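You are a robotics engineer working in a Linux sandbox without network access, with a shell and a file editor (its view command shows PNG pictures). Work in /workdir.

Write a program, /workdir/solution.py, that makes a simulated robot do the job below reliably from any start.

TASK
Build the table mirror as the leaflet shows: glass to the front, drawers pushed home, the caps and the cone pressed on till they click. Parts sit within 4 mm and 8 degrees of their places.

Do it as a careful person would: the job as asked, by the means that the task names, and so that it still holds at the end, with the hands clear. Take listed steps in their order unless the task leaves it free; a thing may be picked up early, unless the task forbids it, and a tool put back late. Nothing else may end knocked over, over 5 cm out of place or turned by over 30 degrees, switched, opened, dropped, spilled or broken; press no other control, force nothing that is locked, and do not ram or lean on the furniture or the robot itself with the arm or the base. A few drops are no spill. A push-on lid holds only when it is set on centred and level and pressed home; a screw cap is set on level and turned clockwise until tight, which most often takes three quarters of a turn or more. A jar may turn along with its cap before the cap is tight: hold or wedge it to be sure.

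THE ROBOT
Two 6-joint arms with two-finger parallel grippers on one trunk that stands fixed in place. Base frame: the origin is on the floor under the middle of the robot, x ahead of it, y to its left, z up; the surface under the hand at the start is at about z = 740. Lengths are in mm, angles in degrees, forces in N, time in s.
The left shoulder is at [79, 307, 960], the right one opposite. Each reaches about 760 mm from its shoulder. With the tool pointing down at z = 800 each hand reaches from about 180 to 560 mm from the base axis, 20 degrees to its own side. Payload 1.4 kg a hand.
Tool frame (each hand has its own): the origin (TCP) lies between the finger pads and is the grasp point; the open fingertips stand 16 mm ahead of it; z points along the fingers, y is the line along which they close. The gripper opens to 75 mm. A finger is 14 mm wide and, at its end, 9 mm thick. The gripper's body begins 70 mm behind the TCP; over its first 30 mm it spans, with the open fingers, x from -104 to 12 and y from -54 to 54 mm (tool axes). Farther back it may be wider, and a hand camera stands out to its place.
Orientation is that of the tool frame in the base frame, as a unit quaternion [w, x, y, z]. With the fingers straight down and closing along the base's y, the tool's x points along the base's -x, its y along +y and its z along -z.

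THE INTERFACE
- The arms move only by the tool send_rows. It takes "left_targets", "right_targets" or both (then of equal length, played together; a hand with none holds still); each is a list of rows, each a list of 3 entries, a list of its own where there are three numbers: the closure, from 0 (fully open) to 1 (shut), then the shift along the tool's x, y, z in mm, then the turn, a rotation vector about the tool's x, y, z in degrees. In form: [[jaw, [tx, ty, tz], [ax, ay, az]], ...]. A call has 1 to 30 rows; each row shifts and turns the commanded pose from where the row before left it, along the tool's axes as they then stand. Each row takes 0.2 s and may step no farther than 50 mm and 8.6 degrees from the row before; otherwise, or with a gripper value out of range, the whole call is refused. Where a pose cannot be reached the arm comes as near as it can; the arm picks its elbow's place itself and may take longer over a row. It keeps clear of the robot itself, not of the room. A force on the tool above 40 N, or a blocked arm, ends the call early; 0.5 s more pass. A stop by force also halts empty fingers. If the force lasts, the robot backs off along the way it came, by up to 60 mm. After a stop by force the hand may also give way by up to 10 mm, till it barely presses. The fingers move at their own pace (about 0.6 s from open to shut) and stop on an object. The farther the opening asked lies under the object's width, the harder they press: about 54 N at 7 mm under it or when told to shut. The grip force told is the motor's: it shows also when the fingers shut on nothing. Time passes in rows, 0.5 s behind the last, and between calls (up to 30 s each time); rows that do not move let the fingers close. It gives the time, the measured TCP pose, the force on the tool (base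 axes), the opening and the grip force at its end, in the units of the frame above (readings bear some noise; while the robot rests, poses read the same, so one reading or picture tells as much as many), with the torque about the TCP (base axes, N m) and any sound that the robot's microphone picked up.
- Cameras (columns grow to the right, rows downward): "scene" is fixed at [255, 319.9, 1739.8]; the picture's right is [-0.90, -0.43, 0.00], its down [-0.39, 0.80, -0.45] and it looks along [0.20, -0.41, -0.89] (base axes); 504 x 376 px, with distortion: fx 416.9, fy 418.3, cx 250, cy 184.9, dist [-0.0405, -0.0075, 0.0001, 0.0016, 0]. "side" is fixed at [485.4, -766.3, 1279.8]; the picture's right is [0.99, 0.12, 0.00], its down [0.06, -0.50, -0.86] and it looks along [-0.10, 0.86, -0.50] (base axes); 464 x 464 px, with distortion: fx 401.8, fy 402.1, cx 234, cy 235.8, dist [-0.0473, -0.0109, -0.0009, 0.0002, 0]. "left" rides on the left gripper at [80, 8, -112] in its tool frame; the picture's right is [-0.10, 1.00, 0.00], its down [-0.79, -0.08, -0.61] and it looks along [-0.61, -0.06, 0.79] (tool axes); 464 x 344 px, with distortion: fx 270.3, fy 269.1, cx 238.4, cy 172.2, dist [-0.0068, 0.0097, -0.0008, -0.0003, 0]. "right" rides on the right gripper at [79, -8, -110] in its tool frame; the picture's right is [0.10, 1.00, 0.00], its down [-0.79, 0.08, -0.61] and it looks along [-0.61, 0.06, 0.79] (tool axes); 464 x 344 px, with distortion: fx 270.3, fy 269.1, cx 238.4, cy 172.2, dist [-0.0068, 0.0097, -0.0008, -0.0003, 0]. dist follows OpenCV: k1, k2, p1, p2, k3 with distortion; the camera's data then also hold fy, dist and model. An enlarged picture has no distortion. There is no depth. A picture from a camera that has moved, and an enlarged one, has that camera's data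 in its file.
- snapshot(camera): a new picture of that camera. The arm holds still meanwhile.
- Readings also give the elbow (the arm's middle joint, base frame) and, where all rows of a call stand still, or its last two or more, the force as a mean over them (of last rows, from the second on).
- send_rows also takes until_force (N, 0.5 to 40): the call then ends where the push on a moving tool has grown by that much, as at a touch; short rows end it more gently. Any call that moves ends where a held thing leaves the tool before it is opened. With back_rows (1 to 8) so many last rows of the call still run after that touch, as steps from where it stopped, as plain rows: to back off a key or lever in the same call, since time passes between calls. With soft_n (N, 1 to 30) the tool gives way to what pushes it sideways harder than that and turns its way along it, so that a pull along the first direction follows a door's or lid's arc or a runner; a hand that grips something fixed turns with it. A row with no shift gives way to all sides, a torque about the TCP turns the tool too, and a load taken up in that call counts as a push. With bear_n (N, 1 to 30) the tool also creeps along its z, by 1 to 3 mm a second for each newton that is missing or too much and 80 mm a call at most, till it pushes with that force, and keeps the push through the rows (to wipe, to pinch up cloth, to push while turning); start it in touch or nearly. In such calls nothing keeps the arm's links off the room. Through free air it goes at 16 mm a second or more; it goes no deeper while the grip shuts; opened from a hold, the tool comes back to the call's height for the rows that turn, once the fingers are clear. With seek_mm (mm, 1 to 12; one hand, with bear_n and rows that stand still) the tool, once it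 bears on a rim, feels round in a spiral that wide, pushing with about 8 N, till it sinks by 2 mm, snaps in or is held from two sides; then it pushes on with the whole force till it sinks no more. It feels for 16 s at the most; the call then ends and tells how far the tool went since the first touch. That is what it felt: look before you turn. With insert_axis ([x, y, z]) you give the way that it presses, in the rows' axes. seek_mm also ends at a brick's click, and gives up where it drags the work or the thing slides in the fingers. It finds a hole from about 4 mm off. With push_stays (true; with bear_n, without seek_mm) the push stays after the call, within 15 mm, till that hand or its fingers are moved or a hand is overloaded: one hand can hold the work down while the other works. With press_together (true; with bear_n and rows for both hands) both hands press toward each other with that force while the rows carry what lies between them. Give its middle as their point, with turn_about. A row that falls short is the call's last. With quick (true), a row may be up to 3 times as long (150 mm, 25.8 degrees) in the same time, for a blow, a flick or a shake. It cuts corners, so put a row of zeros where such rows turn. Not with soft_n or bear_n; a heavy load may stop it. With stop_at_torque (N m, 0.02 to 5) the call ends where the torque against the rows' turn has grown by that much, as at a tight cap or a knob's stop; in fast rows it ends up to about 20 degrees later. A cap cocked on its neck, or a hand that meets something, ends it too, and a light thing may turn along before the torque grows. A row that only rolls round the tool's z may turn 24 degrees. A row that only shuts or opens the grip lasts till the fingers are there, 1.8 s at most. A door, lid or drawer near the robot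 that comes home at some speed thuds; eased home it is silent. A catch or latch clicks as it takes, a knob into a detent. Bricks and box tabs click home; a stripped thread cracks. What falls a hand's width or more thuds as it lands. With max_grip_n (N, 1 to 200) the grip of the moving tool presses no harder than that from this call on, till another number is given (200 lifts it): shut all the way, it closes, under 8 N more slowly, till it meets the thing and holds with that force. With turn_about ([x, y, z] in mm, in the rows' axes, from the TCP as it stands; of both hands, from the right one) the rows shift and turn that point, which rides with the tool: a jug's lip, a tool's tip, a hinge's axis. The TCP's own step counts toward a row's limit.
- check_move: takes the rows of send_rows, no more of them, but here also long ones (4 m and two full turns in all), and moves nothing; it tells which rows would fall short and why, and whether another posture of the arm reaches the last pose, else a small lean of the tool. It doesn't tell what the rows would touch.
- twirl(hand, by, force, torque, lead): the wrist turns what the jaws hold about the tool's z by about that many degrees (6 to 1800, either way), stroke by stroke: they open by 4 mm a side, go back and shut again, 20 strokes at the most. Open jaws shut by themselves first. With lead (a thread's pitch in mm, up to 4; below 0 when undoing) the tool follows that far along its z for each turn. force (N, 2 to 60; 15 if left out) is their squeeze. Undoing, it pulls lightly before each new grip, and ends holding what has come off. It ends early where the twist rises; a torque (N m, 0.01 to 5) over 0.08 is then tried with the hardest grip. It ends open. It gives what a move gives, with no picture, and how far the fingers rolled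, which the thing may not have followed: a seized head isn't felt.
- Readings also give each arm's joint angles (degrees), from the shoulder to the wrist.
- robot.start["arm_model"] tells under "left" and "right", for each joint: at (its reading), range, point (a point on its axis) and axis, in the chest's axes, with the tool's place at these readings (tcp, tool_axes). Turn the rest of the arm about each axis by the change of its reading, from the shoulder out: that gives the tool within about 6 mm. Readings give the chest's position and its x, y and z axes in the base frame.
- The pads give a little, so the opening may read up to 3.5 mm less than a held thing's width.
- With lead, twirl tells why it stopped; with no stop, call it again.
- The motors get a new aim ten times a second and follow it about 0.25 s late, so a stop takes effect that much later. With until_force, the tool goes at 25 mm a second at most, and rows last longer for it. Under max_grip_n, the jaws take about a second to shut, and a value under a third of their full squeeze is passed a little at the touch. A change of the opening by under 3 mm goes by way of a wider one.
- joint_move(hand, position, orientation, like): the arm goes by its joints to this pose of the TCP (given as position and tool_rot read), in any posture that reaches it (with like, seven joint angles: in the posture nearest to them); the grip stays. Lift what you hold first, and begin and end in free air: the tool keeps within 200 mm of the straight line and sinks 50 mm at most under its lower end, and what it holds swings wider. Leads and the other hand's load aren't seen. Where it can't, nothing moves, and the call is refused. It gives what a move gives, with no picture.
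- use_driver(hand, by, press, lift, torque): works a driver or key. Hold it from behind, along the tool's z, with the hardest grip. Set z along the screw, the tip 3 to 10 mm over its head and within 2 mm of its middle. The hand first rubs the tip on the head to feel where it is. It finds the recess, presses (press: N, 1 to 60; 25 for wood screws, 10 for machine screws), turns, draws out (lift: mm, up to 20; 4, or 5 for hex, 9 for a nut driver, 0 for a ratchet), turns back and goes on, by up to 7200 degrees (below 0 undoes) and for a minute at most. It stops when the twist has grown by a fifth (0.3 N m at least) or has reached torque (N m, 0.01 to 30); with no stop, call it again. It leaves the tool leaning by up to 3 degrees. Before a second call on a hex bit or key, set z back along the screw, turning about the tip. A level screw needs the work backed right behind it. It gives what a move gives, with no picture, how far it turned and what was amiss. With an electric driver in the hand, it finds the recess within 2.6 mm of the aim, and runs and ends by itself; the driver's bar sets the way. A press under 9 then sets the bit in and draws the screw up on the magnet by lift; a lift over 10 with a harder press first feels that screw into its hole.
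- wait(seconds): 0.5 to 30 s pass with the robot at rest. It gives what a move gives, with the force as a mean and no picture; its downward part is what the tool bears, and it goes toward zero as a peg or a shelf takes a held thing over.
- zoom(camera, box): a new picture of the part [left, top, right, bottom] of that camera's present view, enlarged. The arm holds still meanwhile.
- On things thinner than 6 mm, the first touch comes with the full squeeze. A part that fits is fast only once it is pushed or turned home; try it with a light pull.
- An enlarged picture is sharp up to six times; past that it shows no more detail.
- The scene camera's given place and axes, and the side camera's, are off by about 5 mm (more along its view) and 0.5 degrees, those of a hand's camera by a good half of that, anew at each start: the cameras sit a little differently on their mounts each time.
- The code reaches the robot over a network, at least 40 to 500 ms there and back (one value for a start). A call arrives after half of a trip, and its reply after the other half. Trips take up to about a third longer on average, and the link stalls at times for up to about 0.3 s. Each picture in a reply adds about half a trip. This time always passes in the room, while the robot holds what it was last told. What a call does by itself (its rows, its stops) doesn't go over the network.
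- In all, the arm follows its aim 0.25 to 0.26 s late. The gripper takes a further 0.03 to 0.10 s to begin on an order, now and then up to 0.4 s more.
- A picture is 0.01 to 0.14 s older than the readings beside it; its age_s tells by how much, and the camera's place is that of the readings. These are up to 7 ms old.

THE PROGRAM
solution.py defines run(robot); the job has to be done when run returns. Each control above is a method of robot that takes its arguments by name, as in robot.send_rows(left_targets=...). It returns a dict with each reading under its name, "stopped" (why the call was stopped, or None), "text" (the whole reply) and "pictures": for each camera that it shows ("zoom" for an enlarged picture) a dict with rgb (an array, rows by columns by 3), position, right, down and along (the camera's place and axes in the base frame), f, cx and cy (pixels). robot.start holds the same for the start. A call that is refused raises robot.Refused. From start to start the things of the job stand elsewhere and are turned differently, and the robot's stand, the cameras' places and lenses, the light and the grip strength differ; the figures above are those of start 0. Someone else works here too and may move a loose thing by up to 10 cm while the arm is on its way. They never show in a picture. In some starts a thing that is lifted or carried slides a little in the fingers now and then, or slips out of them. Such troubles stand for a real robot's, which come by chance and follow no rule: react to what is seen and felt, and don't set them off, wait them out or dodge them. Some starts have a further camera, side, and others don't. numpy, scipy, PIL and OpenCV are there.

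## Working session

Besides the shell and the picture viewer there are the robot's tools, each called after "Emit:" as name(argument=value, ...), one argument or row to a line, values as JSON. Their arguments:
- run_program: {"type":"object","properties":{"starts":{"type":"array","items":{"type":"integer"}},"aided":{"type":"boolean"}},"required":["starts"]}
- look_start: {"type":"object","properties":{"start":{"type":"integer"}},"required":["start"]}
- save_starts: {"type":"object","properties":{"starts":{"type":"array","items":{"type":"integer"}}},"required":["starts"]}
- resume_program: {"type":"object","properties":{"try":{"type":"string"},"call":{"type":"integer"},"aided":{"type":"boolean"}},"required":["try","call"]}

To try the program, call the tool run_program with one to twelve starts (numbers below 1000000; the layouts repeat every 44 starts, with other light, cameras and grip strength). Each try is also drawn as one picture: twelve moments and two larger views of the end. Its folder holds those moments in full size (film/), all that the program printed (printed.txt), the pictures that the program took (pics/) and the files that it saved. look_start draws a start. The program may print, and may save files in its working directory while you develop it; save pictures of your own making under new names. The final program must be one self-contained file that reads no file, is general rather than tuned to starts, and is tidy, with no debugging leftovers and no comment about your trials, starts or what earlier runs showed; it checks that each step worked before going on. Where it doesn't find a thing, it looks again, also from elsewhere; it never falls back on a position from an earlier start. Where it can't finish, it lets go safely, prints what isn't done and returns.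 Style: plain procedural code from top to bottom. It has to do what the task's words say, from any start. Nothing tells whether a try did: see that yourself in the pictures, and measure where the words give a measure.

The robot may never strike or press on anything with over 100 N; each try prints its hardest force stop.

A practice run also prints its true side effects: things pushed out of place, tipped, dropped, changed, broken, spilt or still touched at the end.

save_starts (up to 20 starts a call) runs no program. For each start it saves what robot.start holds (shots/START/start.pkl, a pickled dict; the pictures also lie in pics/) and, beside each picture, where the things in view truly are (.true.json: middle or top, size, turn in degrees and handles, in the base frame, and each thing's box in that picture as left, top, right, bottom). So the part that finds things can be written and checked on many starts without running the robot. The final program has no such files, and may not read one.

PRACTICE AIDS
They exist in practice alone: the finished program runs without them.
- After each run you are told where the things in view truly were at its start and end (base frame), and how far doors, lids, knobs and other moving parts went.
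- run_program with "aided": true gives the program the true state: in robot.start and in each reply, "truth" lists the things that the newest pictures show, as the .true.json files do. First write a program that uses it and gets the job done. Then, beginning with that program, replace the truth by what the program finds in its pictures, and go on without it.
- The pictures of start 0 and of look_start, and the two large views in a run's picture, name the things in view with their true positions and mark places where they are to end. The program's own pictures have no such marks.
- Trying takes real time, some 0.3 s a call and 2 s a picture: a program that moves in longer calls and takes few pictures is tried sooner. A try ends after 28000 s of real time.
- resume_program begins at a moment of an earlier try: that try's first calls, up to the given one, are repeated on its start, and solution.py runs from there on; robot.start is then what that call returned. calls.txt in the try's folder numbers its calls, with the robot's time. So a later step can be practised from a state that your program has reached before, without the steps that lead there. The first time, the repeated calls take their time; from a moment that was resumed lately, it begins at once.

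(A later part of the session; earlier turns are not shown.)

```bash
cd /workdir; cat src/job.py
```

```text
from plan import *

MOST_TROUBLES = 12

# ---------------------------------------------------------------- getting to know the table

def loose():
    """The things that should lie on the table, the big ones first."""
    names = ['chest', *DRAWERS, 'stand', 'mirror', 'post 1', 'post 2', 'dish', 'cone', 'cap 1', 'cap 2']
    return [name for name in names if name not in SEATED and name != HELD.get('name')]


def survey():
    """Park the arms and find the things with the fixed cameras."""
    for hand in SIDE:
        park(hand)
    names = loose()
    for camera in [camera for camera in ('scene', 'side') if camera in JOB['robot'].start['pictures']]:
        view = overview(camera) if names else None
        if view is not None:
            take_stock(view, names)
            note_elbow_room()
        names = [name for name in names if name not in PLACE]
    if 'board' not in PLACE:
        raise Trouble('the felt board is not found')


def calibrate(hand):
    """Learn where the hand and its camera truly are from looks at the board."""
    s, cov, good = SIDE[hand], None, 0
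    park(OTHER[hand])
    for x, y, heading, gap in ((190, -20, 15, 75), (70, -40, 55, 52), (170, -60, -20, 75), (120, 0, 35, 75), (220, -70, 0, 75)):
        T = viewpoint(hand, apply(PLACE['board'], (-s * x, y, 20)), (310, 340, 280), [-s * heading], (6, 16, 26))
        if T is None:
            continue
        ARM[hand]['gap'] = gap
        travel(hand, T)
        if good < 2:
            cov = tune_mount(hand, cov)
        good += look(hand) == 'found'
        if good == 3:
            ARM[hand]['tuned'] = True
            return
    raise Trouble(f'the {hand} camera cannot make out the board')


def require(*names):
    """Search with the hands' cameras for those of the things that the fixed cameras do not show."""
    for hand, s in SIDE.items():
        for x, y, heading in ((0, -60, 30), (0, 110, 50), (200, 110, 0), (200, -70, 0), (330, 0, -45), (-130, 0, 70)):
            missing = [name for name in names if name not in PLACE and name != HELD.get('name')]
            if not missing:
                return
            T = viewpoint(hand, apply(PLACE['board'], (-s * x, y, 0)), (300, 360), -s * (heading + np.array([0, 25, -25])))
            if T is not None and HELD.get('hand', hand) == hand:
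                park(OTHER[hand])
                ARM[hand]['gap'] = 75
                travel(hand, T)
                if look(hand) == 'found':
                    take_stock(JOB['views'][0], missing)
                    note_elbow_room()
    missing = [name for name in names if name not in PLACE and name != HELD.get('name')]
    if missing:
        raise Trouble('not found: ' + ', '.join(missing))


# ---------------------------------------------------------------- taking and putting down

def take(name, plan, lift=None):
    hand, way = plan['hand'], plan['way']

    def stops():
        part = PLACE[name] @ plan['turn']
        return stops_of(part, way, lift_of(name, part) if lift is None else lift)

    park(OTHER[hand])
    ARM[hand]['gap'] = opening(name, way)
    for _ in range(4):
        travel(hand, stops()[2])
        verdict = look(hand, name, apply(stops()[0], box((-25, 25), (-35, 35), (-15, 15))), True)
        if verdict != 'found' and JOB.get('missed') != name:
            JOB['missed'] = name
            raise Trouble(f'the {name} is not seen where it was')
        if np.less(gap_between(tool_pose(hand), stops()[2]), (9, 5)).all():
            break
    JOB['missed'] = None
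    ARM[hand]['way out'] = stops()[2]
    if slide(hand, stops()[2] @ pose((0, 0, 3)), stops()[0] @ pose((0, 0, -7)), step=8, until_force=18):
        raise Trouble(f'the hand met something on its way to the {name}')
    look(hand, name)
    held, lifted, _ = stops()
    move_to(hand, held, 5)
    play(hand, [[1.0, [0, 0, 0], [0, 0, 0]]], max_grip_n=40)
    if not max(way['width'] - 5.5, 1.0) < read_gap(hand) < way['width'] + 2.5:
        raise Trouble(f'the fingers did not close on the {name}')
    off = inv(tool_pose(hand)) @ held
    off = pose(off[:3, 3] * (1, 0, 1), rotvec(off) * (0, 1, 0))
    HELD.update(hand=hand, name=name, T=off @ inv(way['G']), way=way)
    forget(name)
    ARM[hand]['way out'] = lifted
    slide(hand, lifted, step=7)


def held_pose():
    return tool_pose(HELD['hand']) @ HELD['T']


def see_place(onto, near=()):
    """Look at the held part and its place; the chest is watched by the free hand too, whose view is the wider."""
    hand = HELD['hand']
    if onto and look(OTHER[hand], 'chest', anew=True) != 'found':
        raise Trouble(f"the place for the {HELD['name']} is not where it was")
    look(hand, 'chest' if onto else 'board', near)
    if onto and len(near):
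        look_across(OTHER[hand], near)


def approach(goal, shift, onto=()):
    """Bring the held part before its goal, along -shift; goal gives the part's pose from what is known at the time."""
    hand, name = HELD['hand'], HELD['name']

    def tool():
        return shifted(goal(), shift + 6 * unit(shift)) @ inv(HELD['T'])

    park(OTHER[hand])
    travel(hand, stand_off(hand, tool()))
    if onto:
        watch(tool())
    see_place(onto)
    if (np.isinf(reach_cost(hand, stops_of(goal(), HELD['way'], shift)))
            or place_room(hand, name, HELD['way'], goal(), shift, list(onto)) < 0):
        raise Trouble(f'the {name} cannot be put there as it lies in the fingers')
    travel(hand, tool())


def line_up(goal, shift, spots, onto=()):
    """Hold the part clear of its goal by the shift, and correct by sight till these spots of it are true."""
    hand, out = HELD['hand'], unit(shift)
    for tries in range(4):
        see_place(onto, np.vstack([apply(goal(), spots), apply(held_pose(), spots)]))
        T = shifted(goal(), shift) @ inv(HELD['T'])
        ARM[hand]['way out'] = shifted(T, 3 * out)
        off = np.linalg.norm(np.cross(apply(held_pose(), spots) - apply(goal(), spots), out), axis=1).max()
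        if tries == 3 or (off < 1.3 and tries) or (off < 3 and not onto):
            return
        slide(hand, shifted(T, 3 * out), shifted(T, -2 * out), step=3)


def insert(part, shift, beyond, limit, radius):
    """Ease the held part to this pose, and so far beyond, circling at the mouth so that it does not catch there.

    A part that bears on a rim from above skids away from the shoulder, so the circle draws toward that.
    Ends where the arm stays behind by more than the limit; gives the way that the part has still to go.
    """
    hand, T, out = HELD['hand'], part @ inv(HELD['T']), unit(shift)
    depth = np.linalg.norm(shift) - CLEAR
    u, inward = unit(np.cross(out, (1, 2, 3))), out[2] * toward_shoulder(hand, T)
    stops = [shifted(T, out * (depth + 2 - 6.5 * s) + inward * max(0.4, 3 * s - 1.2)
                     + radius * min(1, 6 * s, 6 - 6 * s) * (u * np.cos(19 * s) + np.cross(out, u) * np.sin(19 * s)))
             for s in np.linspace(0, 1, 22)]
    for left in np.linspace(max(depth - 7, -beyond), -beyond, 1 + int(np.ceil(max(depth - 9, 0) / 16))):
        lag = -push(hand, *stops, shifted(T, left * out)) @ out
        stops = []
        if lag > limit:
            break
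    return left + lag


def hook_in(part):
    """Set the held dish into its ring: one edge first, along to the wall, then level. Gives the way still to go."""
    hand, T = HELD['hand'], part @ inv(HELD['T'])

    def tipped(toward, angle, shift, height):
        edge = part[:3, 3] + 22 * toward
        return motion(np.r_[shift * toward + height * UP, angle * np.cross(UP, toward)], edge) @ T

    ahead = unit(np.cross(T[:3, 1], UP))
    toward = max(ahead, -ahead, key=lambda way: margin_of(joints_for(hand, tipped(way, 9, -4, 2))))
    path = ((9, -4, 8), (9, -4, 1), (9, 3.5, 1), (3, 3, 0.5), (0, 1.5, -1.5))
    return -1.5 - push(hand, *(tipped(toward, *stop) for stop in path), step=5)[2]


def let_go():
    """Take the push off the part, open the fingers and stand back."""
    hand, way = HELD['hand'], HELD['way']
    if ARM[hand].get('aim') is not None:
        slide(hand, tool_pose(hand), step=2)
    HELD.clear()
    ARM[hand]['way out'] = tool_pose(hand) @ way['back']
    set_gap(hand, way['width'] + 10)
    slide(hand, ARM[hand]['way out'], step=9)


def put_down(goal):
    hand, name = HELD['hand'], HELD['name']
    approach(lambda: goal, lift_of(name, goal))
    line_up(lambda: goal, lift_of(name, goal), shape_of(name)['corners'])
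    push(hand, shifted(goal, 0.8 * lift_of(name, goal)) @ inv(HELD['T']), shifted(goal, -1.5 * UP) @ inv(HELD['T']))
    let_go()
    PLACE[name] = goal
    settle_on(name, goal, leeway(name, 2, 2) + spread(0, 0, 1, 0.5, 0.5, 0))
    if look(hand, name, apply(goal, shape_of(name)['corners']), True) != 'found':
        raise Trouble(f'the {name} does not stand where it was put')


def put_by(name, avoid=None):
    """Put a part, which may be in the hand already, at a free place and facing the robot as far as may be."""
    if HELD and HELD['name'] != name:
        put_by(HELD['name'], avoid)
    goals, costs = spare_poses(name, avoid)
    plan = plan_carry(name, goals, costs + askew(goals) * (kind_of(name) not in ROUND), 20 * UP) if len(goals) else None
    if plan is None:
        raise Trouble(f'there is no free place for the {name}')
    if not HELD:
        take(name, plan)
    put_down(plan['goal'])


def fetch(name, goals, costs, shift, onto=()):
    """Take a part so that it can be brought to one of the goals, putting it by on the way if need be."""
    if HELD and HELD['name'] != name:
        put_by(HELD['name'], lane_of(PLACE['chest']) if onto else None)
    for detours in range(4):
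        plan = plan_carry(name, goals, costs, shift, onto)
        awkward = plan is None or (plan['cost'] > np.min(costs) + 7 and not detours)
        detour = plan_detour(name, goals, costs, shift, onto) if awkward else None
        if detour and (plan is None or detour['cost'] + 2 < plan['cost']):
            plan = detour
        if plan is None and not detours and (HELD or kind_of(name) in ('drawer', 'chest')):
            put_by(name)
            continue
        if plan is None:
            break
        if not HELD:
            take(name, plan)
        if plan is not detour:
            return plan['goal']
        put_down(plan['goal'])
    JOB['cramped'] = bool(onto)
    raise Trouble(f'the {name} cannot be brought to its place')


# ---------------------------------------------------------------- checking the parts on the chest

SURE = 0.45     # the score from which one view of a part is enough
# how a part may lie off its seat (spreads along and about the chest's axes)
PLAY = {'drawer': (0.7, 4, 0.25, 0.3, 0.3, 0.7), 'cone': (2, 2, 2, 3, 3, 0.01), 'dish': (2, 2, 1.5, 4, 4, 0.01),
        'post': (1, 1, 3, 1.5, 1.5, 1), 'mirror': (4, 0.8, 1.5, 2, 1, 0.7), 'cap': (2, 2, 2.5, 3, 3, 0.01)}


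def seat_near(name, at):
    """The seat for a part that is nearest to this pose on the chest."""
    seats = [seat @ turn for seat in seats_of(name) for turn in twins(name)]
    return min(seats, key=lambda seat: sum(gap_between(seat, at)))


def settled(name, at):
    """The seat of a part that was measured at this pose; the mirror and the drawers keep what they have of their play."""
    seat = seat_near(name, at)
    free = {'mirror': (1, 0, 0), 'drawer': (0, at[1, 3] < seat[1, 3], 0)}.get(kind_of(name), 0)
    return shifted(seat, (at - seat)[:3, 3] * free)


def sits_well(name, at):
    seat = seat_near(name, at)
    distance = np.linalg.norm(middle_of(shape_of(name), at) - middle_of(shape_of(name), seat))
    turn = tilt_of(at) if kind_of(name) in ROUND else gap_between(seat, at)[1]
    return distance < {'mirror': 2.4, 'drawer': 2.0, 'dish': 3.0}.get(kind_of(name), 4.0) and turn < 6


def chest_views(count):
    """Hands and poses for looking at the chest from different sides, the front first."""
    spot, views = apply(PLACE['chest'], (0, 0, 80)), []
    hands = sorted(SIDE, key=lambda hand: -np.abs(read_joints(hand) - PARKED).max())
    for turn in (90, 55, 125, 20, 160, -90, -55, -125, -10, -170):
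        headings = yaw_of(PLACE['chest']) + turn + np.array([0, 12, -12])
        poses = ((hand, viewpoint(hand, spot, (260, 310), headings, (12, 24, 0, 36))) for hand in hands)
        views += [view for view in poses if view[1] is not None][:1]
        if len(views) == count:
            break
    return views


def inspect(names, hand=None):
    """See that the parts sit as they should, from where the hand is or else from other sides.

    Those that do count as done; the others stay where they are seen, or are lost.
    """
    best, absent = dict.fromkeys(names, (0, None)), set()
    for hand, T in [(hand, None)] * bool(hand) + chest_views(3):
        unsure = [name for name, (score, at) in best.items() if score < SURE or not sits_well(name, at)]
        if not unsure:
            break
        if T is not None:
            park(OTHER[hand])
            ARM[hand]['gap'] = 75
            travel(hand, T)
        near = np.vstack([apply(PLACE[name], shape_of(name)['corners']) for name in unsure])
        verdict = look(hand, 'chest', near, True)
        if verdict == 'gone' and T is not None:
            raise Trouble('the chest is not where it was')
        for name in unsure * (verdict == 'found'):
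            at, score, plain = measure(name, SEATED[name], spread(*PLAY[kind_of(name)]))
            if score > max(best[name][0], FOUND):
                best[name] = score, at
            elif plain:
                absent.add(name)
    for name, (score, at) in best.items():
        if at is None and name in absent:
            unseat(name)
        elif at is None or sits_well(name, at):
            set_on_chest(name, SEATED[name] if at is None else settled(name, at))
            DONE.add(name)
        else:
            set_on_chest(name, at)
            DONE.discard(name)
    amiss = [name for name in names if name not in DONE]
    if amiss:
        raise Trouble('not well seated: ' + ', '.join(amiss))


# ---------------------------------------------------------------- the leaflet's steps

def in_lane(chest, names):
    """Those of the loose parts that lie in the room which the work needs round the chest."""
    lane = lane_of(chest)[:, None, :2]
    return [name for name in names if name in PLACE and name not in SEATED
            and np.linalg.norm(lane - apply(PLACE[name], shape_of(name)['probes'])[:, :2], axis=2).min() < 9]


def set_chest():
    """Stand the chest where the work on it is easy, with the dish out of the way; elsewhere, if it was cramped."""
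    cramped = JOB.pop('cramped', False)
    for name in in_lane(PLACE['chest'], DRAWERS)[:cramped * (JOB['troubles'] % 2)]:
        return put_by(name, lane_of(PLACE['chest']))
    poses = board_poses(12, range(-60, 61, 10))
    costs = chest_costs(poses) + 12 * cramped * alike(poses, PLACE['chest'], 0.3, 40)
    present = chest_costs(PLACE['chest'][None])[0] if tilt_of(PLACE['chest']) < 2 and not cramped else np.inf
    stays = present <= costs.min() + (20 if SEATED else 4)
    best = PLACE['chest'] if stays else poses[costs.argmin()]
    for name in in_lane(best, ['dish']):
        put_by(name, lane_of(best))
    if not stays:
        near = alike(poses, best, 0.2, 25) & (costs < costs.min() + 3)
        put_down(fetch('chest', poses[near], costs[near], 20 * UP))


def went_in(name, part, shift, attempt):
    """Try to put the held part in its seat; a cap or the cone is pressed on till it clicks."""
    hand, kind, radius = HELD['hand'], kind_of(name), min(1.6 + 0.5 * attempt, 3)
    JOB['heard'] = ''
    if kind == 'drawer':
        room = min(distance_between(finger, thing('chest')) for finger in hand_at(hand, part @ inv(HELD['T']), 58)[:2])
        return insert(part, shift, np.clip(1.2 * room - 3, -6, 8), 2.8 + 0.4 * attempt, 1.6) < 9
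    if kind == 'dish':
        return hook_in(part) < 1.3
    left = insert(part, shift, 1.5, 4, radius)
    if kind in ('post', 'mirror'):
        return left < 7
    for press in (3.5, 5.5, 7.5, 9.5):
        if left < DEPTH[kind] - 2 and 'snap' not in JOB['heard']:
            push(hand, shifted(part, -press * UP) @ inv(HELD['T']))
    return 'snap' in JOB['heard']


def bring(name, seat):
    """Fetch a part, put it in its seat and let go of it; gives the hand that did so."""
    kind = kind_of(name)
    spots = {'drawer': box((-29, 29), (DRAWER_LENGTH,), (0, 31)), 'post': square((0, 0), 7, (0, 22)),
             'mirror': box((-80, 80), (0,), (-TAB_HALF,))}.get(kind, circle(shape_of(name)['half'][0], 0, n=8))
    onto = ['chest'] + [n for n in SEATED if kind in ('mirror', 'cap') and kind_of(n) in ('post', 'mirror') and n != name]
    unseat(name)
    entry, shift = entry_of(name, seat)
    goals = PLACE['chest'] @ entry @ twins(name)
    goal = fetch(name, goals, np.zeros(len(goals)), PLACE['chest'][:3, :3] @ shift, onto)
    entry = entry @ twins(name)[np.abs(goals - goal).sum(axis=(1, 2)).argmin()]
    hand = HELD['hand']
    across = (1, 0, 0) if kind == 'drawer' else unit((inv(PLACE['chest']) @ goal @ inv(HELD['T']))[:3, 1] * (1, 1, 0))
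    other = unit(np.cross(shift, across))
    approach(lambda: PLACE['chest'] @ entry, PLACE['chest'][:3, :3] @ shift, onto)
    for attempt, (a, b) in enumerate([(0, 0), (0, 0), (0, 2), (0, -2), (1.5, 0), (-1.5, 0), (0, 4), (0, -4)]):
        aside = pose(a * np.array(across) + b * other * (0.6 if kind == 'drawer' else 1))
        line_up(lambda: PLACE['chest'] @ aside @ entry, PLACE['chest'][:3, :3] @ shift, spots, onto)
        if went_in(name, PLACE['chest'] @ aside @ entry, PLACE['chest'][:3, :3] @ shift, attempt):
            at = inv(PLACE['chest']) @ held_pose()
            set_on_chest(name, shifted(seat, (0, (at - seat)[1, 3], 0)) if kind == 'drawer' else entry)
            let_go()
            return hand
        slide(hand, ARM[hand]['way out'], step=4)
    raise Trouble(f'the {name} does not go into its seat')


def plan_push(name):
    """The best hand, and its pose in the drawer's frame, for pushing on the drawer's knob with shut fingers."""
    home, options = PLACE['chest'] @ seats_of(name)[0], [(np.inf, None, None)]
    for aside, pitch, lean in [(0, 54, 0), *box((-90, -65, 65, 90), (0, 18, 34), (0, 15, 30))]:
        G = pose((0, 0, 17), (lean, 0, 0)) @ tool_down((0, 0, 0), 90 + aside, pitch) @ pose((0, 0, -11))
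        G = shifted(G, (0, -13 - apply(G, box((-7, 7), (-10, 10), (7, 15)))[:, 1].max(), 0))
        stops = [home @ shifted(G, (0, 3, 0))] + [PLACE[name] @ shifted(G, (0, -14, z)) for z in (0, 25)]
        for hand in SIDE:
            cost = reach_cost(hand, stops) + np.abs(joints_for(hand, stops[1]) - read_joints(hand)).max() / 50 + abs(lean - 15) / 40
            if cost < min(options, key=lambda option: option[0])[0] and room_round(hand_at(hand, stops[0], 0), [name]) > 1.5:
                room = min(min(room_round(hand_at(hand, T, 0)[2:]), trunk_room(hand, T), arm_room(hand, T),
                               over_ground(hand_at(hand, T, 0)[2:]) - 6,
                               room_round(hand_at(hand, T, 0)[:2], ['chest', *SEATED])) for T in stops)
                options.append((cost + room_cost(room), hand, G))
    cost, hand, G = min(options, key=lambda option: option[0])
    if np.isinf(cost):
        JOB['cramped'] = True
        raise Trouble(f'the {name} cannot be reached to push it home')
    return hand, G


def see_drawer(hand, name):
    """Measure a drawer that stands out of its bay."""
    if look(hand, 'chest', apply(PLACE[name], box((-36, 36), (-15, 25), (0, 40))), True) != 'found':
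        raise Trouble('the chest is not where it was')
    at, score, _ = measure(name, SEATED[name], spread(0.8, 5, 1.5, 3, 0.4, 0.8))
    if score < FOUND:
        unseat(name)
        raise Trouble(f'the {name} is not seen in its bay')
    set_on_chest(name, at)


def push_home(name):
    """Push a drawer by its knob to its stop; the light chest may give way a little."""
    home = seats_of(name)[0]
    hand, G = plan_push(name)
    park(OTHER[hand])
    ARM[hand]['gap'] = 0
    travel(hand, PLACE[name] @ shifted(G, (0, -20, 22)))
    if look(hand, 'chest', anew=True) in ('gone', 'unclear'):
        raise Trouble('the chest is not where it was')
    ARM[hand]['way out'] = PLACE[name] @ shifted(G, (0, -20, 22))
    slide(hand, PLACE[name] @ shifted(G, (0, -14, 0)), step=6)
    move_to(hand, PLACE[name] @ shifted(G, (0, -7, 0)), 4)
    out = max((home - SEATED[name])[1, 3], 0)
    for y in np.linspace(-out, 3 + min(JOB['troubles'], 3), int(out / 20) + 2)[1:]:
        if push(hand, PLACE['chest'] @ home @ shifted(G, (0, y, 0))) @ PLACE['chest'][:3, 1] > 7:
            break
    set_on_chest(name, home)
    slide(hand, PLACE[name] @ shifted(G, (0, -14, 0)), PLACE[name] @ shifted(G, (0, -20, 22)), step=6)


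def in_bay(name):
    """Whether a drawer lies deep enough in its bay to be pushed home."""
    at = inv(PLACE['chest'] @ seats_of(name)[0]) @ PLACE[name]
    return abs(at[0, 3]) < 5 and -62 < at[1, 3] < 4 and abs(at[2, 3]) < 11 and np.linalg.norm(rotvec(at)) < 14


def fit_drawer(name):
    if name not in SEATED:
        see_drawer(bring(name, seats_of(name)[0]), name)
    push_home(name)
    inspect([name])


def centre_mirror():
    """Slide the mirror along its tabs to the middle."""
    seat, x = seats_of('mirror')[0], SEATED['mirror'][0, 3]
    unseat('mirror')
    plan = plan_carry('mirror', (PLACE['chest'] @ seat)[None], 0, UP, ['chest', *SEATED])
    if plan is None:
        raise Trouble('the mirror cannot be reached')
    take('mirror', dict(plan, turn=np.eye(4)), 0.5 * UP)
    slide(plan['hand'], shifted(tool_pose(plan['hand']), -x * PLACE['chest'][:3, 0]), step=1.5)
    set_on_chest('mirror', seat)
    let_go()


def fit_mirror():
    seat = seats_of('mirror')[0]
    off = (inv(PLACE['chest']) @ PLACE['mirror'] - seat)[:3] if 'mirror' in PLACE else np.inf
    if (np.abs(off) < [(0.2, 0.2, 0.2, 13), (0.2, 0.2, 0.2, 4), (0.2, 0.2, 0.2, 4)]).all():
        set_on_chest('mirror', inv(PLACE['chest']) @ PLACE['mirror'])
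        centre_mirror()
    else:
        bring('mirror', seat)
    inspect(['mirror'])


def waiting(kind):
    return [name for name in PARTS if kind_of(name) == kind and name not in DONE]


def vacant(kind):
    """The seats for this kind of part in which none is done."""
    taken = [SEATED[name][0, 3] for name in DONE if kind_of(name) == kind]
    return [seat for seat in SEATS[kind] if all(abs(x - seat[0, 3]) > 30 for x in taken)]


def bother(name, seat):
    """How ill it suits to go on with this part and seat.

    What is begun comes first, then what is easy; but the farther socket comes before the nearer, whose post would bar the way.
    """
    if name == HELD.get('name') or (name in SEATED and gap_between(SEATED[name], seat)[0] < 60):
        return -1000.0
    if kind_of(name) in ROUND:
        return np.linalg.norm((PLACE[name] - PLACE['chest'] @ seat)[:2, 3])
    entry, shift = entry_of(name, seat)
    errand = name, PLACE['chest'] @ entry @ twins(name), 0, PLACE['chest'][:3, :3] @ shift, ['chest']
    plan = plan_carry(*errand) or plan_detour(*errand)
    cost = plan['cost'] if plan else 1000
    return cost - (kind_of(name) == 'post') * np.linalg.norm(apply(PLACE['chest'], seat[:3, 3]) - PLACE.get('stand', seat)[:3, 3]) / 10


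def next_step():
    """Do the first step of the leaflet that is still open; tells whether there was one."""
    kind = next((kind for kind in ('drawer', 'cone', 'dish', 'post', 'mirror', 'cap') if waiting(kind)), None)
    if HELD.get('name') == 'chest':
        put_by('chest')
    require('chest', *waiting(kind))
    for name in DRAWERS:
        if name in PLACE and name not in SEATED and in_bay(name):
            set_on_chest(name, inv(PLACE['chest']) @ PLACE[name])
    if all(name in DONE and kind_of(name) != 'post' for name in SEATED) and JOB.pop('chest unset', False):
        set_chest()
    elif kind == 'drawer':
        fit_drawer(min(waiting(kind), key=lambda name: bother(name, seats_of(name)[0])))
    elif kind == 'mirror':
        fit_mirror()
    elif kind:
        name, seat = min(((name, seat) for name in waiting(kind) for seat in vacant(kind)), key=lambda pair: bother(*pair))
        inspect([name], bring(name, seat))
    else:
        inspect(PARTS[1:])
    return kind is not None


def recover():
    """Get the hands out of the way and take a new look at everything."""
    command('wait', seconds=1.0)
    if HELD and not still_held():
        HELD.clear()
    for hand in SIDE:
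        way_out = ARM[hand].pop('way out', None)
        if way_out is not None:
            set_gap(hand, ARM[hand]['gap'])
            slide(hand, way_out, step=6)
        if np.abs(read_joints(hand) - PARKED).max() > 4 and tool_pose(hand)[2, 3] < 960:
            slide(hand, raised(hand, tool_pose(hand), np.clip(990 - tool_pose(hand)[2, 3], 0, 90)), step=10)
    survey()
    for hand in SIDE:
        if not ARM[hand].get('tuned'):
            calibrate(hand)
    JOB['chest unset'] = True


def wind_up():
    """Put down what is still held and take the hands away."""
    for action in (recover, lambda: HELD and put_by(HELD['name']), recover):
        try:
            action()
        except Trouble as trouble:
            print('Trouble:', trouble)


def run(robot):
    cv2.setNumThreads(1)
    begin(robot)
    for troubles in range(MOST_TROUBLES):
        JOB['troubles'] = troubles
        try:
            recover()
            while next_step():
                pass
            for hand in SIDE:
                park(hand)
            print('The mirror is built.')
            return
        except Trouble as trouble:
            print('Trouble:', trouble)
    wind_up()
    print('Not done:', ', '.join(name for name in PARTS[1:] if name not in DONE) or 'the last check')
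```

```bash
cd /workdir; cat src/cell.py src/move.py
```

```text
from find import *
from kin import *


# ---------------------------------------------------------------- the robot, and where its hands truly are

JOB = {}       # the robot, its last readings, its cameras
ARM = {}       # for each hand: its calibration, its camera's mount, the opening asked
HELD = {}      # the part in a hand: hand, name, pose in the tool's frame, way of holding it
DONE = set()   # the parts that are known to sit as they should
ROOM_MIDDLE = pose((400, 0, FELT_Z))
DRIFT = 0.2    # degrees by which a joint's error wanders with the posture


class Trouble(Exception):
    """A step did not go as planned."""


def command(control, **arguments):
    try:
        reply = getattr(JOB['robot'], control)(**arguments)
    except JOB['robot'].Refused as refusal:
        raise Trouble(f'the robot refused: {refusal}')
    if 'left_position' in reply:
        JOB['now'] = reply
    JOB['heard'] += ' ' + str(reply.get('heard', ''))
    return reply


def read_pose(hand):
    w, x, y, z = JOB['now'][hand + '_tool_rot']
    T = shifted(np.eye(4), JOB['now'][hand + '_position'])
    T[:3, :3] = Rotation.from_quat([x, y, z, w]).as_matrix()
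    return T


def read_joints(hand):
    return inverse(hand, read_pose(hand))


def read_gap(hand):
    return JOB['now'][hand + '_finger_gap']


def errors_of(x):
    """Joint, tool and base errors in a calibration vector."""
    return x[:6] + x[6:12], pose(x[12:15], x[15:18]), ROOM_MIDDLE @ pose(x[18:21], x[21:]) @ inv(ROOM_MIDDLE)


def pose_at(hand, q, x=None):
    """The tool's true pose at these joint readings."""
    joints, tool, base = errors_of(ARM[hand]['x'] if x is None else x)
    return base @ forward(hand, q + joints) @ tool


def joints_for(hand, T):
    """The joint readings that truly give this tool pose, or these."""
    joints, tool, base = errors_of(ARM[hand]['x'])
    return inverse(hand, inv(base) @ T @ inv(tool)) - joints


def tool_pose(hand):
    return pose_at(hand, read_joints(hand))


def begin(robot):
    for store in (JOB, ARM, HELD, SEATED, DONE, PLACE, DOUBT):
        store.clear()
    JOB.update(robot=robot, now=robot.start, lens={}, fix={}, heard='')
    command('wait', seconds=0.5)
    for hand in SIDE:
        view = take_view(hand)
        ARM[hand] = {'x': np.zeros(24), 'q': read_joints(hand), 'gap': 75.0,
                     'mount': inv(read_pose(hand)) @ view['told'], 'lens': {'K': view['K'], 'size': view['size']},
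                     'P': spread(*[2.5] * 6, *[DRIFT] * 6, 2, 2, 3, 0.4, 0.4, 0.4, 9, 9, 5, 0.4, 0.4, 0.6)}


def hand_doubt(hand, pivot):
    """How the tool moves, about the pivot, with each number of the calibration; this ages with the posture."""
    arm, q = ARM[hand], read_joints(hand)
    fade = np.ones(24)
    fade[6:12] = np.exp(-0.02 - np.abs(q - arm['q']).max() / 25)
    arm['x'], arm['q'] = arm['x'] * fade, q
    arm['P'] = arm['P'] * np.outer(fade, fade) + np.diag(DRIFT ** 2 * (1 - fade ** 2))
    back = inv(pose_at(hand, q))
    return np.array([as_vector(pose_at(hand, q, arm['x'] + 0.1 * d) @ back, pivot) / 0.1 for d in np.eye(24)]).T


def learn(hand, H, error, cov):
    """Take in a measured error of the tool's pose, with the covariance that is left of it."""
    arm = ARM[hand]
    before = H @ arm['P'] @ H.T
    gain = arm['P'] @ H.T @ np.linalg.inv(before)
    arm['x'] = arm['x'] + gain @ error
    arm['P'] = arm['P'] - gain @ (before - cov) @ gain.T


# ---------------------------------------------------------------- looking

def camera_pose(camera, told):
    return tool_pose(camera) @ ARM[camera]['mount'] if camera in ARM else JOB['fix'].get(camera, np.eye(4)) @ told


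def take_view(camera, box=None):
    if box is None:
        view = make_view(command('snapshot', camera=camera)['pictures'][camera])
    else:
        view = make_view(command('zoom', camera=camera, box=[int(round(b)) for b in box])['pictures']['zoom'])
    view['cam'] = camera_pose(camera, view['told'])
    view.update(cast=JOB['lens'].get(camera, (0, 0)), shaded=camera in ARM)
    return view


def sight_of(hand, T):
    """The view, without a picture, that the hand's camera has with the tool at T."""
    return dict(ARM[hand]['lens'], cam=T @ ARM[hand]['mount'])


def zoom_on(hand, pts):
    """An enlarged view that holds the points."""
    wide = sight_of(hand, tool_pose(hand))
    uv = np.clip(project(wide, pts)[0], 0, wide['size'])
    size = wide['size'] * np.clip((np.ptp(uv, axis=0) / wide['size']).max() * 1.2, 1 / 3.5, 1)
    corner = np.clip((uv.min(axis=0) + uv.max(axis=0) - size) / 2, 0, wide['size'] - size)
    return take_view(hand, np.r_[corner, corner + size])


def load_of(hand, T):
    """What the hand at pose T carries, as a list of (shape, pose)."""
    if HELD.get('hand') != hand:
        return []
    return moved(T @ HELD['T'], [(shape_of(HELD['name']), np.eye(4))] + riders_of(HELD['name']))


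def hands_in_view():
    """The grippers, their load and the trunk, as (shape, pose, margin)."""
    parts = [part for hand in SIDE for part in gripper_at(tool_pose(hand), read_gap(hand)) + load_of(hand, tool_pose(hand))]
    return [part + (1.2,) for part in parts + [TRUNK]]


def body_of(name):
    """The names that move as one with a thing."""
    return [name, *SEATED] if name == 'chest' else [name]


def unsteady():
    """The parts on the chest whose places there are not sure."""
    return [name for name in SEATED if name not in DONE or name == 'mirror']


def firm_body(name):
    return [thing(other) for other in body_of(name) if other not in unsteady()]


def leeway(name, across, turn):
    """A covariance for a thing that may have been pushed about on what it stands on."""
    upright = kind_of(name) in ROUND and PLACE[name][2, 2] > 0.9
    tilt = turn * (0.04 if name == 'chest' else 0.15)
    return spread(across, across, 0.15 * across, tilt, tilt, 0.01 if upright else turn)


def settle_on(name, T, cov):
    PLACE[name] = T
    DOUBT[name] = cov + leeway(name, 0.6, 0.4)
    if name == 'chest':
        level, doubt = support(shape_of(name), pose(T[:3, 3], (0, 0, yaw_of(T))))
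        PLACE[name] = level if doubt[0] < 1 else T
        PLACE.update({rider: PLACE[name] @ seat for rider, seat in SEATED.items()})


def set_on_chest(name, seat):
    SEATED[name], PLACE[name] = seat, PLACE['chest'] @ seat


def unseat(name):
    """Count a part that was on the chest as loose again."""
    DONE.discard(name)
    if SEATED.pop(name, None) is not None:
        DOUBT[name] = leeway(name, 2, 2) + spread(0, 0, 1.5, 2, 2, 0)


def forget(name):
    for lost in body_of(name):
        PLACE.pop(lost, None)


def match_room(views, name, slack, others, pivot, cov, start, move=np.eye(4)):
    """Lay all known things on the views, from first guesses of their shared motion and of the named one's own."""
    names = [other for other in PLACE if other != name and other not in SEATED]
    riders = [rider for rider in unsteady() if rider in PLACE]
    groups = [firm_body(other) for other in [name] + names] + [[thing(rider)] for rider in riders]
    slacks = [slack] + [DOUBT[other] for other in names] + [spread(3, 3, 1.5, 1.5, 1.5, 1.5)] * len(riders)
    moves = [start, move] + [np.eye(4)] * len(names) + [move if name == 'chest' else np.eye(4)] * len(riders)
    fit = adjust(views, groups, slacks, others, pivot, cov, moves)
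    return dict(fit, matched=fit['share'] @ fit['amount'])


def look(hand, name='board', near=(), anew=False):
    """Find the hand's camera among the known things, the named one from it, and what the hand holds.

    near gives points worth an enlarged view; anew says that the thing may have been pushed about.
    Tells whether the thing is 'found', 'hidden' or 'gone', or whether the view is 'unclear'.
    """
    pivot = apply(tool_pose(hand), (-20, 0, -100))
    H = hand_doubt(hand, pivot)
    cov, slack = H @ ARM[hand]['P'] @ H.T, DOUBT[name] + anew * leeway(name, 1.5, 1)
    T, views, others = tool_pose(hand), [take_view(hand)], hands_in_view()
    views[0]['mask'] = covered(views[0], [other[:2] for other in others[:-1]], 3)
    starts = search(views[0], [thing(n) for n in PLACE], others, pivot, 1.5 * cov, 4000, keep=2)
    fit = max((match_room(views, name, slack, others, pivot, cov, M) for _, M in starts), key=lambda f: f['matched'], default=None)
    verdict = 'found' if fit and fit['matched'] > max(40, 0.35 * fit['amount'].sum()) else 'unclear'
    shared, move = fit['moves'][:2] if verdict == 'found' else (np.eye(4), np.eye(4))
    if verdict == 'found':
        set_cast(views[0], apply(shared, felt_points()))
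        JOB['lens'][hand] = views[0]['cast']
    if verdict == 'found' and anew:
        body = moved(shared, [thing(n) for n in body_of(name)])
        around = others + [(shape, shared @ at, grow) for shape, at, grow in screens(body_of(name))]
        seen = locate(views, body, around, slack + leeway(name, 5, 3.5))
        if seen['score'] > FOUND and seen['amount'] > 8:
            move = inv(shared) @ seen['move'] @ shared
            step = as_vector(move, middle_of(*thing(name)))
            slack = slack + np.outer(step, step)
        else:
            verdict = 'hidden' if outline(views[0], body, around)[2].sum() < 1.2 * shape_of(name)['radius'] / 4 else 'gone'
    if len(near) and verdict in ('found', 'hidden'):
        views.append(zoom_on(hand, apply(shared, near)))
    if verdict != 'unclear':
        fit = match_room(views, name, slack, others, pivot, cov, shared, move)
        shared = fit['moves'][0]
        learn(hand, H, as_vector(inv(shared), pivot), fit['covs'][0])
    if verdict == 'found' and name != 'board':
        settle_on(name, fit['moves'][1] @ PLACE[name], fit['covs'][1])
    JOB['views'] = [dict(view, cam=inv(shared) @ view['cam']) for view in views]
    if HELD.get('hand') == hand:
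        find_held(inv(shared) @ T)
    return verdict


def measure(name, seat, play):
    """Find a part round a seat on the chest in the last look's views, given its play there.

    Gives its pose in the chest's frame, its score, and whether enough of it is in view to tell.
    """
    part = (shape_of(name), PLACE['chest'] @ seat)
    others = hands_in_view() + screens([name], -0.3)
    cov = cov_about(play, PLACE['chest'] @ pose(middle_of(part[0], seat)), middle_of(*part))
    views = sorted(JOB['views'], key=lambda view: outline(view, [part], others)[2].sum())
    fit = locate(views, [part], others, cov, 1000, False)
    plain = outline(views[-1], [part], others)[2].sum() > 12
    return inv(PLACE['chest']) @ fit['move'] @ part[1], fit['score'], plain


def shift_held(T, fit):
    if fit['score'] > FOUND:
        HELD['T'] = inv(T) @ fit['move'] @ T @ HELD['T']
        HELD['way'] = dict(HELD['way'], G=inv(HELD['T']))


def find_held(T):
    """Measure in the last look's views how the held part lies in the fingers of the tool at T; it may have slid there."""
    part = load_of(HELD['hand'], T)
    others = [finger + (1.0,) for finger in gripper_at(T, read_gap(HELD['hand']))] + screens()
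    middle = middle_of(*part[0])
    usual, slid = (cov_about(c, T, middle) for c in (spread(1, 0.7, 1, 0.6, 1.5, 0.6), spread(5, 0.7, 5, 0.6, 9, 0.6)))
    fit, wider = (locate(JOB['views'], part, others, cov, tries, False) for cov, tries in ((usual, 600), (slid, 3000)))
    shift_held(T, wider if wider['share'] > fit['share'] + 0.08 and wider['score'] > fit['score'] else fit)


def look_across(hand, near):
    """The holding hand's camera cannot tell well how far off things are: measure its load from this other hand."""
    view, T = zoom_on(hand, near), tool_pose(HELD['hand'])
    load = load_of(HELD['hand'], T)
    others = hands_in_view() + screens([name for name in body_of('chest') if name not in unsteady()])
    chest = locate([view], firm_body('chest'), others, spread(2.5, 2.5, 1.5, 0.3, 0.3, 0.8), 1500, False)
    if chest['score'] > FOUND:
        view['cam'] = inv(chest['move']) @ view['cam']
        ray = np.r_[3 * unit(near.mean(axis=0) - apply(T, ARM[HELD['hand']]['mount'][:3, 3])), 0, 0, 0]
        others = [finger + (2.0,) for finger in gripper_at(T, read_gap(HELD['hand']))] + screens()
        shift_held(T, locate([view], load, others, spread(0.8, 0.8, 0.8, 1, 1, 1) + np.outer(ray, ray), 1000, False))


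def tune_mount(hand, cov):
    """Correct the camera's mount by where it sees the fingers; gives the covariance that is left."""
    wide, T = take_view(hand), tool_pose(hand)
    parts = gripper_at(T, read_gap(hand))
    tips = apply(T, box((-20, 8), (-read_gap(hand) / 2 - 8, read_gap(hand) / 2 + 8), (-25, 15)))
    if cov is None:
        cov = cov_about(spread(3.5, 3.5, 3.5, 0.25, 0.25, 0.25), wide['cam'], middle_of(*parts[0]))
    fit = locate([zoom_on(hand, tips), wide], parts[:2], [parts[2] + (2.0,)], cov, 2500, False)
    if fit['share'] < 0.6:
        return cov
    ARM[hand]['mount'] = inv(T) @ inv(fit['move']) @ wide['cam']
    return 2 * fit['cov']


def overview(camera):
    """A fixed camera's sharp view of the board and the table round it."""
    wide = take_view(camera)
    if 'board' not in PLACE:
        PLACE['board'] = find_board(wide)
        if PLACE['board'] is None:
            del PLACE['board']
            return None
    ground = apply(PLACE['board'], box(np.linspace(-370, 370, 20), np.linspace(-200, 280, 13), (0,)))
    above = apply(PLACE['board'], box((-300, 300), (-150, 150), (130,)))
    uv = project(wide, ground)[0]
    uv = uv[in_picture(wide, uv)]
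    size = wide['size'] * min(1, 1.15 * wide['K'][0, 0] / project(wide, PLACE['board'][:3, 3])[1])
    counts = np.ceil((np.ptp(uv, axis=0) - 4) / (size - 4)).astype(int)
    tiles = [wide]
    for x, y, _ in box(*(np.linspace(a, b, n) for a, b, n in zip(uv.min(axis=0), uv.max(axis=0) - size, counts)), (0,)):
        corner = np.clip((x, y), 0, wide['size'] - size)
        if ((uv > corner + 6) & (uv < corner + size - 6)).all(axis=1).any():
            tiles.append(take_view(camera, np.r_[corner, corner + size]))
    view = joined(tiles, np.vstack([ground, above]), 1.2)
    set_cast(view, felt_points())
    JOB['lens'][camera] = view.get('cast', (0, 0))
    if camera not in JOB['fix']:
        DOUBT.setdefault('board', spread(10, 10, 0.05, 0.02, 0.02, 2))
        eye, cov = view['cam'][:3, 3], spread(6, 6, 9, 0.5, 0.5, 0.5)
        starts = search(view, [thing(name) for name in PLACE], [], eye, cov, keep=1)
        fit = match_room([view], 'board', DOUBT['board'], [], eye, cov, starts[0][1])
        JOB['fix'][camera] = inv(fit['moves'][0])
        view['cam'] = JOB['fix'][camera] @ view['cam']
        PLACE['board'], DOUBT['board'] = fit['moves'][1] @ PLACE['board'], spread(0.7, 0.7, 0.1, 0.03, 0.03, 0.1)
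    return view


def take_stock(view, names):
    """See that the named things are where they were, and search the view for the others."""
    for name in [name for name in names if name in PLACE]:
        group = body_of(name)
        fit = locate([view], [thing(n) for n in group], screens(group), DOUBT[name] + leeway(name, 3, 2))
        if fit['score'] > FOUND:
            settle_on(name, fit['move'] @ PLACE[name], fit['cov'])
        elif name != 'stand':
            forget(name)
    for name in [name for name in names if name not in PLACE]:
        score, T, cov = seek(view, name)
        if score > FOUND:
            settle_on(name, T, cov)
from cell import *


# ---------------------------------------------------------------- keeping clear

def block(xs, ys, zs):
    return make_shape([(box(xs, ys, zs), '')], step=200, skin_step=500)


# the table, the board, and the space beside the board in which other things may stand (in the board's frame)
GROUND = [block((-900, 900), (-200, 900), (-90, -8)), block((-300, 300), (-150, 150), (-20, 0))]
LEFT_OF = [block((-400, 0), (-140, 330), (-8, 85)), block((-400, -50), (-140, 330), (-8, 142))]
RIGHT_OF = block((0, 400), (-200, 330), (-8, 45))
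BEHIND = make_shape([(np.vstack([box((-260, 280), (0, 300), (-8,)), box((-260, 280), (70, 300), (260,))]), '')],
                    step=200, skin_step=500)


def note_elbow_room():
    """The table is bare as far out as a part lies on it, and a little farther."""
    pts = np.vstack([apply(inv(PLACE['board']) @ PLACE[name], shape_of(name)['corners']) for name in PLACE if name != 'board'])
    left, back = JOB.get('elbow room', (-325, 195))
    JOB['elbow room'] = min(left, pts[:, 0].min() - 34), max(back, pts[:, 1].max() + 25)


def hand_at(hand, T, gap):
    return gripper_at(T, gap, 'hulls') + [(SHAPES['bracket'], T), (SHAPES['camera'], T @ ARM[hand]['mount'])]


def room_round(pieces, but=(), far=25.0):
    """Least distance, up to far, of the (shape, pose) pieces from the things and from what is beside the board."""
    probes = np.vstack([apply(T, shape['probes']) for shape, T in pieces])
    left, back = JOB['elbow room']
    walls = [(LEFT_OF[0], (left, 0, 0)), (LEFT_OF[1], (left, 0, 0)), (RIGHT_OF, (335, 0, 0)), (BEHIND, (0, back, 0))]
    return min([distance_to(shape, PLACE['board'] @ pose(at), probes, far) + 4 for shape, at in walls]
               + [distance_between(piece, thing(name), far) for piece in pieces for name in PLACE
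                  if name != 'board' and name not in but])


def over_ground(pieces):
    probes = np.vstack([apply(T, shape['probes']) for shape, T in pieces])
    return min(distance_to(shape, PLACE['board'], probes) for shape in GROUND)


def arm_room(hand, T, but=()):
    """Least distance of the wrist and the forearm from the things."""
    frames = links(hand, inverse(hand, T))
    elbow, wrist, last = (frames[i][:3, 3] for i in (2, 3, 4))
    pts = np.array([last, wrist, 0.7 * wrist + 0.3 * elbow])
    return min(distance_to(*thing(name), pts, 80) for name in PLACE if name not in but) - 42


def trunk_room(hand, T):
    """Least distance of the hand from the robot's trunk, as the hand truly lies and as the robot reads it."""
    return min(distance_to(*TRUNK, apply(at, shape['probes'])) - spare - (13 if k < 3 else 0)
               for tool, spare in ((T, 3), (forward(hand, joints_for(hand, T)), 0))
               for k, (shape, at) in enumerate(hand_at(hand, tool, 75) + load_of(hand, tool)))


def arms_apart(hand, T):
    """Least distance of the arm with its tool at T from the other arm."""
    chains = []
    for side, tool in ((hand, T), (OTHER[hand], tool_pose(OTHER[hand]))):
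        elbow, wrist, last = (frame[:3, 3] for frame in links(side, inverse(side, tool))[2:5])
        chains.append(np.vstack([elbow, (elbow + wrist) / 2, wrist, last, apply(tool, [(-44, 0, -85), (40, 0, -115), (0, 0, -20)])]))
    return np.linalg.norm(chains[0][:, None] - chains[1], axis=2).min() - 130


def clearance(hand, T):
    pieces = hand_at(hand, T, ARM[hand]['gap']) + load_of(hand, T)
    return min(room_round(pieces), over_ground(pieces), arm_room(hand, T), trunk_room(hand, T), arms_apart(hand, T))


# ---------------------------------------------------------------- moving

def aim_of(hand):
    """The joint readings that the arm would have if it touched nothing."""
    return read_joints(hand) if ARM[hand].get('aim') is None else ARM[hand]['aim']


def jaw_of(hand):
    return 1 - ARM[hand]['gap'] / 75 if HELD.get('hand') != hand else 1.0


def still_held():
    return read_gap(HELD['hand']) > max(HELD['way']['width'] - 5.5, 1.0)


def rows_through(hand, joints):
    rows, last = [], forward(hand, aim_of(hand))
    for q in joints:
        T = forward(hand, q)
        rows.append([float(jaw_of(hand)), (inv(last) @ T)[:3, 3].tolist(), rotvec(inv(last) @ T).tolist()])
        last = T
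    return rows


def play(hand, rows, **options):
    """Send the rows; tells whether they were stopped at a touch that was asked for."""
    ARM[hand]['aim'] = None
    for first in range(0, len(rows), 30):
        reply = command('send_rows', **{hand + '_targets': rows[first:first + 30]}, **options)
        stopped = reply['stopped']
        if "would meet the robot's body" in reply['text']:
            raise Trouble(f'the {hand} hand came too near the trunk')
        if HELD.get('hand') == hand and not still_held():
            raise Trouble(f"the {HELD['name']} has left the fingers")
        if stopped and 'until_force' not in options:
            raise Trouble(f'the {hand} arm was stopped: {stopped}')
        if stopped:
            return True
    return False


def line(A, B, step):
    distance, angle = gap_between(A, B)
    n = int(max(distance / step, angle / min(5, step / 4))) + 1
    return np.array([blend(A, B, (i + 1) / n) for i in range(n)])


def slide(hand, *stops, step=12.0, **options):
    """Go straight from each true pose to the next."""
    stops = [pose_at(hand, aim_of(hand)), *stops]
    poses = np.vstack([line(A, B, step) for A, B in zip(stops, stops[1:])])
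    return play(hand, rows_through(hand, joints_for(hand, poses)), **options)


def push(hand, *stops, step=3.0):
    """Aim at the poses though something may be in the way; gives how far the soft arm stays behind the last."""
    slide(hand, *stops, step=step)
    ARM[hand]['aim'] = joints_for(hand, stops[-1])
    return stops[-1][:3, 3] - tool_pose(hand)[:3, 3]


def move_to(hand, T, step=12.0, within=1.3):
    """Go straight to T and take up what the soft joints leave over."""
    for _ in range(3):
        distance, angle = gap_between(tool_pose(hand), T)
        if distance < within and angle < within / 1.5:
            break
        slide(hand, T, step=step)


def set_gap(hand, gap):
    ARM[hand]['gap'], aim = float(np.clip(gap, 0, 75)), ARM[hand].get('aim')
    play(hand, [[jaw_of(hand), [0, 0, 0], [0, 0, 0]]])
    ARM[hand]['aim'] = aim


def toward_shoulder(hand, T):
    return unit((BASE_X - T[0, 3], SIDE[hand] * BASE_Y - T[1, 3], 0))


def raised(hand, T, height):
    """T lifted by the height; where the joints ask for it, drawn toward the shoulder or lifted less."""
    inward = toward_shoulder(hand, T)
    options = sorted(box(np.linspace(0, height, 8), range(0, 200, 10), (0,)), key=lambda o: 3 * o[0] + o[1])
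    poses = np.array([shifted(T, (height - less) * UP + d * inward) for less, d, _ in options])
    return poses[np.minimum(margin_of(joints_for(hand, poses)), 3).argmax()]


def leg(hand, qa, qb, step=24.0):
    """Joint angles from one posture to another: along a straight line where the joints allow it."""
    joints = np.vstack([qa, joints_for(hand, line(pose_at(hand, qa), pose_at(hand, qb), step))])
    if np.abs(np.diff(joints, axis=0)).max() < 12 and margin_of(joints).min() > min(margin_of(joints[[0, -1]]).min(), 4) - 1:
        return joints[1:]
    turn = np.abs(qb - qa)
    return np.linspace(qa, qb, int(max(turn[:3].sum() * 8 / step, turn.sum() / 7)) + 2)[1:]


def route(hand, goal):
    """The lowest way to the goal that keeps clear, as joint angles, with its least clearance."""
    start = tool_pose(hand)
    enough = min(16, clearance(hand, start) - 2, clearance(hand, goal) - 2)
    top, best = max(start[2, 3], goal[2, 3]), (-99.0, None)
    for height in (None, 0, 25, 50, 85, 125, 170):
        stops = [] if height is None else [raised(hand, T, top + height - T[2, 3]) for T in (start, goal)]
        postures = [read_joints(hand)] + [joints_for(hand, T) for T in stops + [goal]]
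        joints = np.vstack([leg(hand, a, b) for a, b in zip(postures, postures[1:])])
        room = 99.0
        for q in joints:
            room = min(room, clearance(hand, pose_at(hand, q)))
            if room < best[0]:
                break
        best = max(best, (room, joints), key=lambda b: b[0])
        if best[0] >= enough:
            break
    return best[1], best[0] - min(enough, 5)


def travel(hand, goal):
    joints, room = route(hand, goal)
    if room < 0:
        raise Trouble(f'the {hand} hand has no free way')
    ARM[hand]['way out'] = None
    play(hand, rows_through(hand, joints))
    if HELD.get('hand') != hand and abs(read_gap(hand) - ARM[hand]['gap']) > 4:
        set_gap(hand, ARM[hand]['gap'])


def park(hand):
    if np.abs(read_joints(hand) - PARKED).max() < 4:
        return
    if 'board' in PLACE:
        travel(hand, pose_at(hand, PARKED))
    else:
        play(hand, rows_through(hand, np.linspace(read_joints(hand), PARKED, 24)[1:]))


def viewpoint(hand, spot, distances, headings, pitches=(0, 12, 24)):
    """A free pose from which the hand's camera sees the spot a little above the fingers, or None."""
    for heading, distance, pitch in box(headings, distances, pitches):
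        T = tool_down((0, 0, 0), heading, pitch)
        T = shifted(T, spot - apply(T @ ARM[hand]['mount'], distance * unit((0, -0.2, 1))))
        if margin_of(joints_for(hand, T)) > 8 and clearance(hand, T) > 20:
            return T
    return None


def stand_off(hand, T):
    """A free pose above T, and near it."""
    ahead = unit(T[:3, :3] @ (-1, 0, 1) * (1, 1, 0))
    for up, on in sorted(box((45, 80, 120), (0, -40, 40), (0,))[:, :2], key=np.linalg.norm):
        at = raised(hand, shifted(T, on * ahead), up)
        if margin_of(joints_for(hand, at)) > 2 and clearance(hand, at) > 12:
            return at
    return T


def watch(T):
    """Bring the free hand to where it best sees, from another side, the load of the tool at T."""
    holder, hand = HELD['hand'], OTHER[HELD['hand']]
    load = load_of(holder, T)
    middle, others = middle_of(*load[0]), [part + (1.2,) for part in gripper_at(T, read_gap(holder))] + screens()

    def worth(at):
        rays = (unit(middle - apply(tool, ARM[side]['mount'][:3, 3])) for side, tool in ((holder, T), (hand, at)))
        return outline(sight_of(hand, at), load, others)[2].sum() * np.linalg.norm(np.cross(*rays))

    ARM[hand]['gap'], spot = 75, (middle + middle_of(*thing('chest'))) / 2
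    poses = [viewpoint(hand, spot, (420, 480, 360), [-SIDE[hand] * heading], (32, 22, 42)) for heading in (50, 35, 65, 20, 80)]
    poses = [at for at in poses if at is not None]
    if not poses:
        raise Trouble(f'the {hand} hand finds no place to watch from')
    travel(hand, max(poses, key=worth))
```

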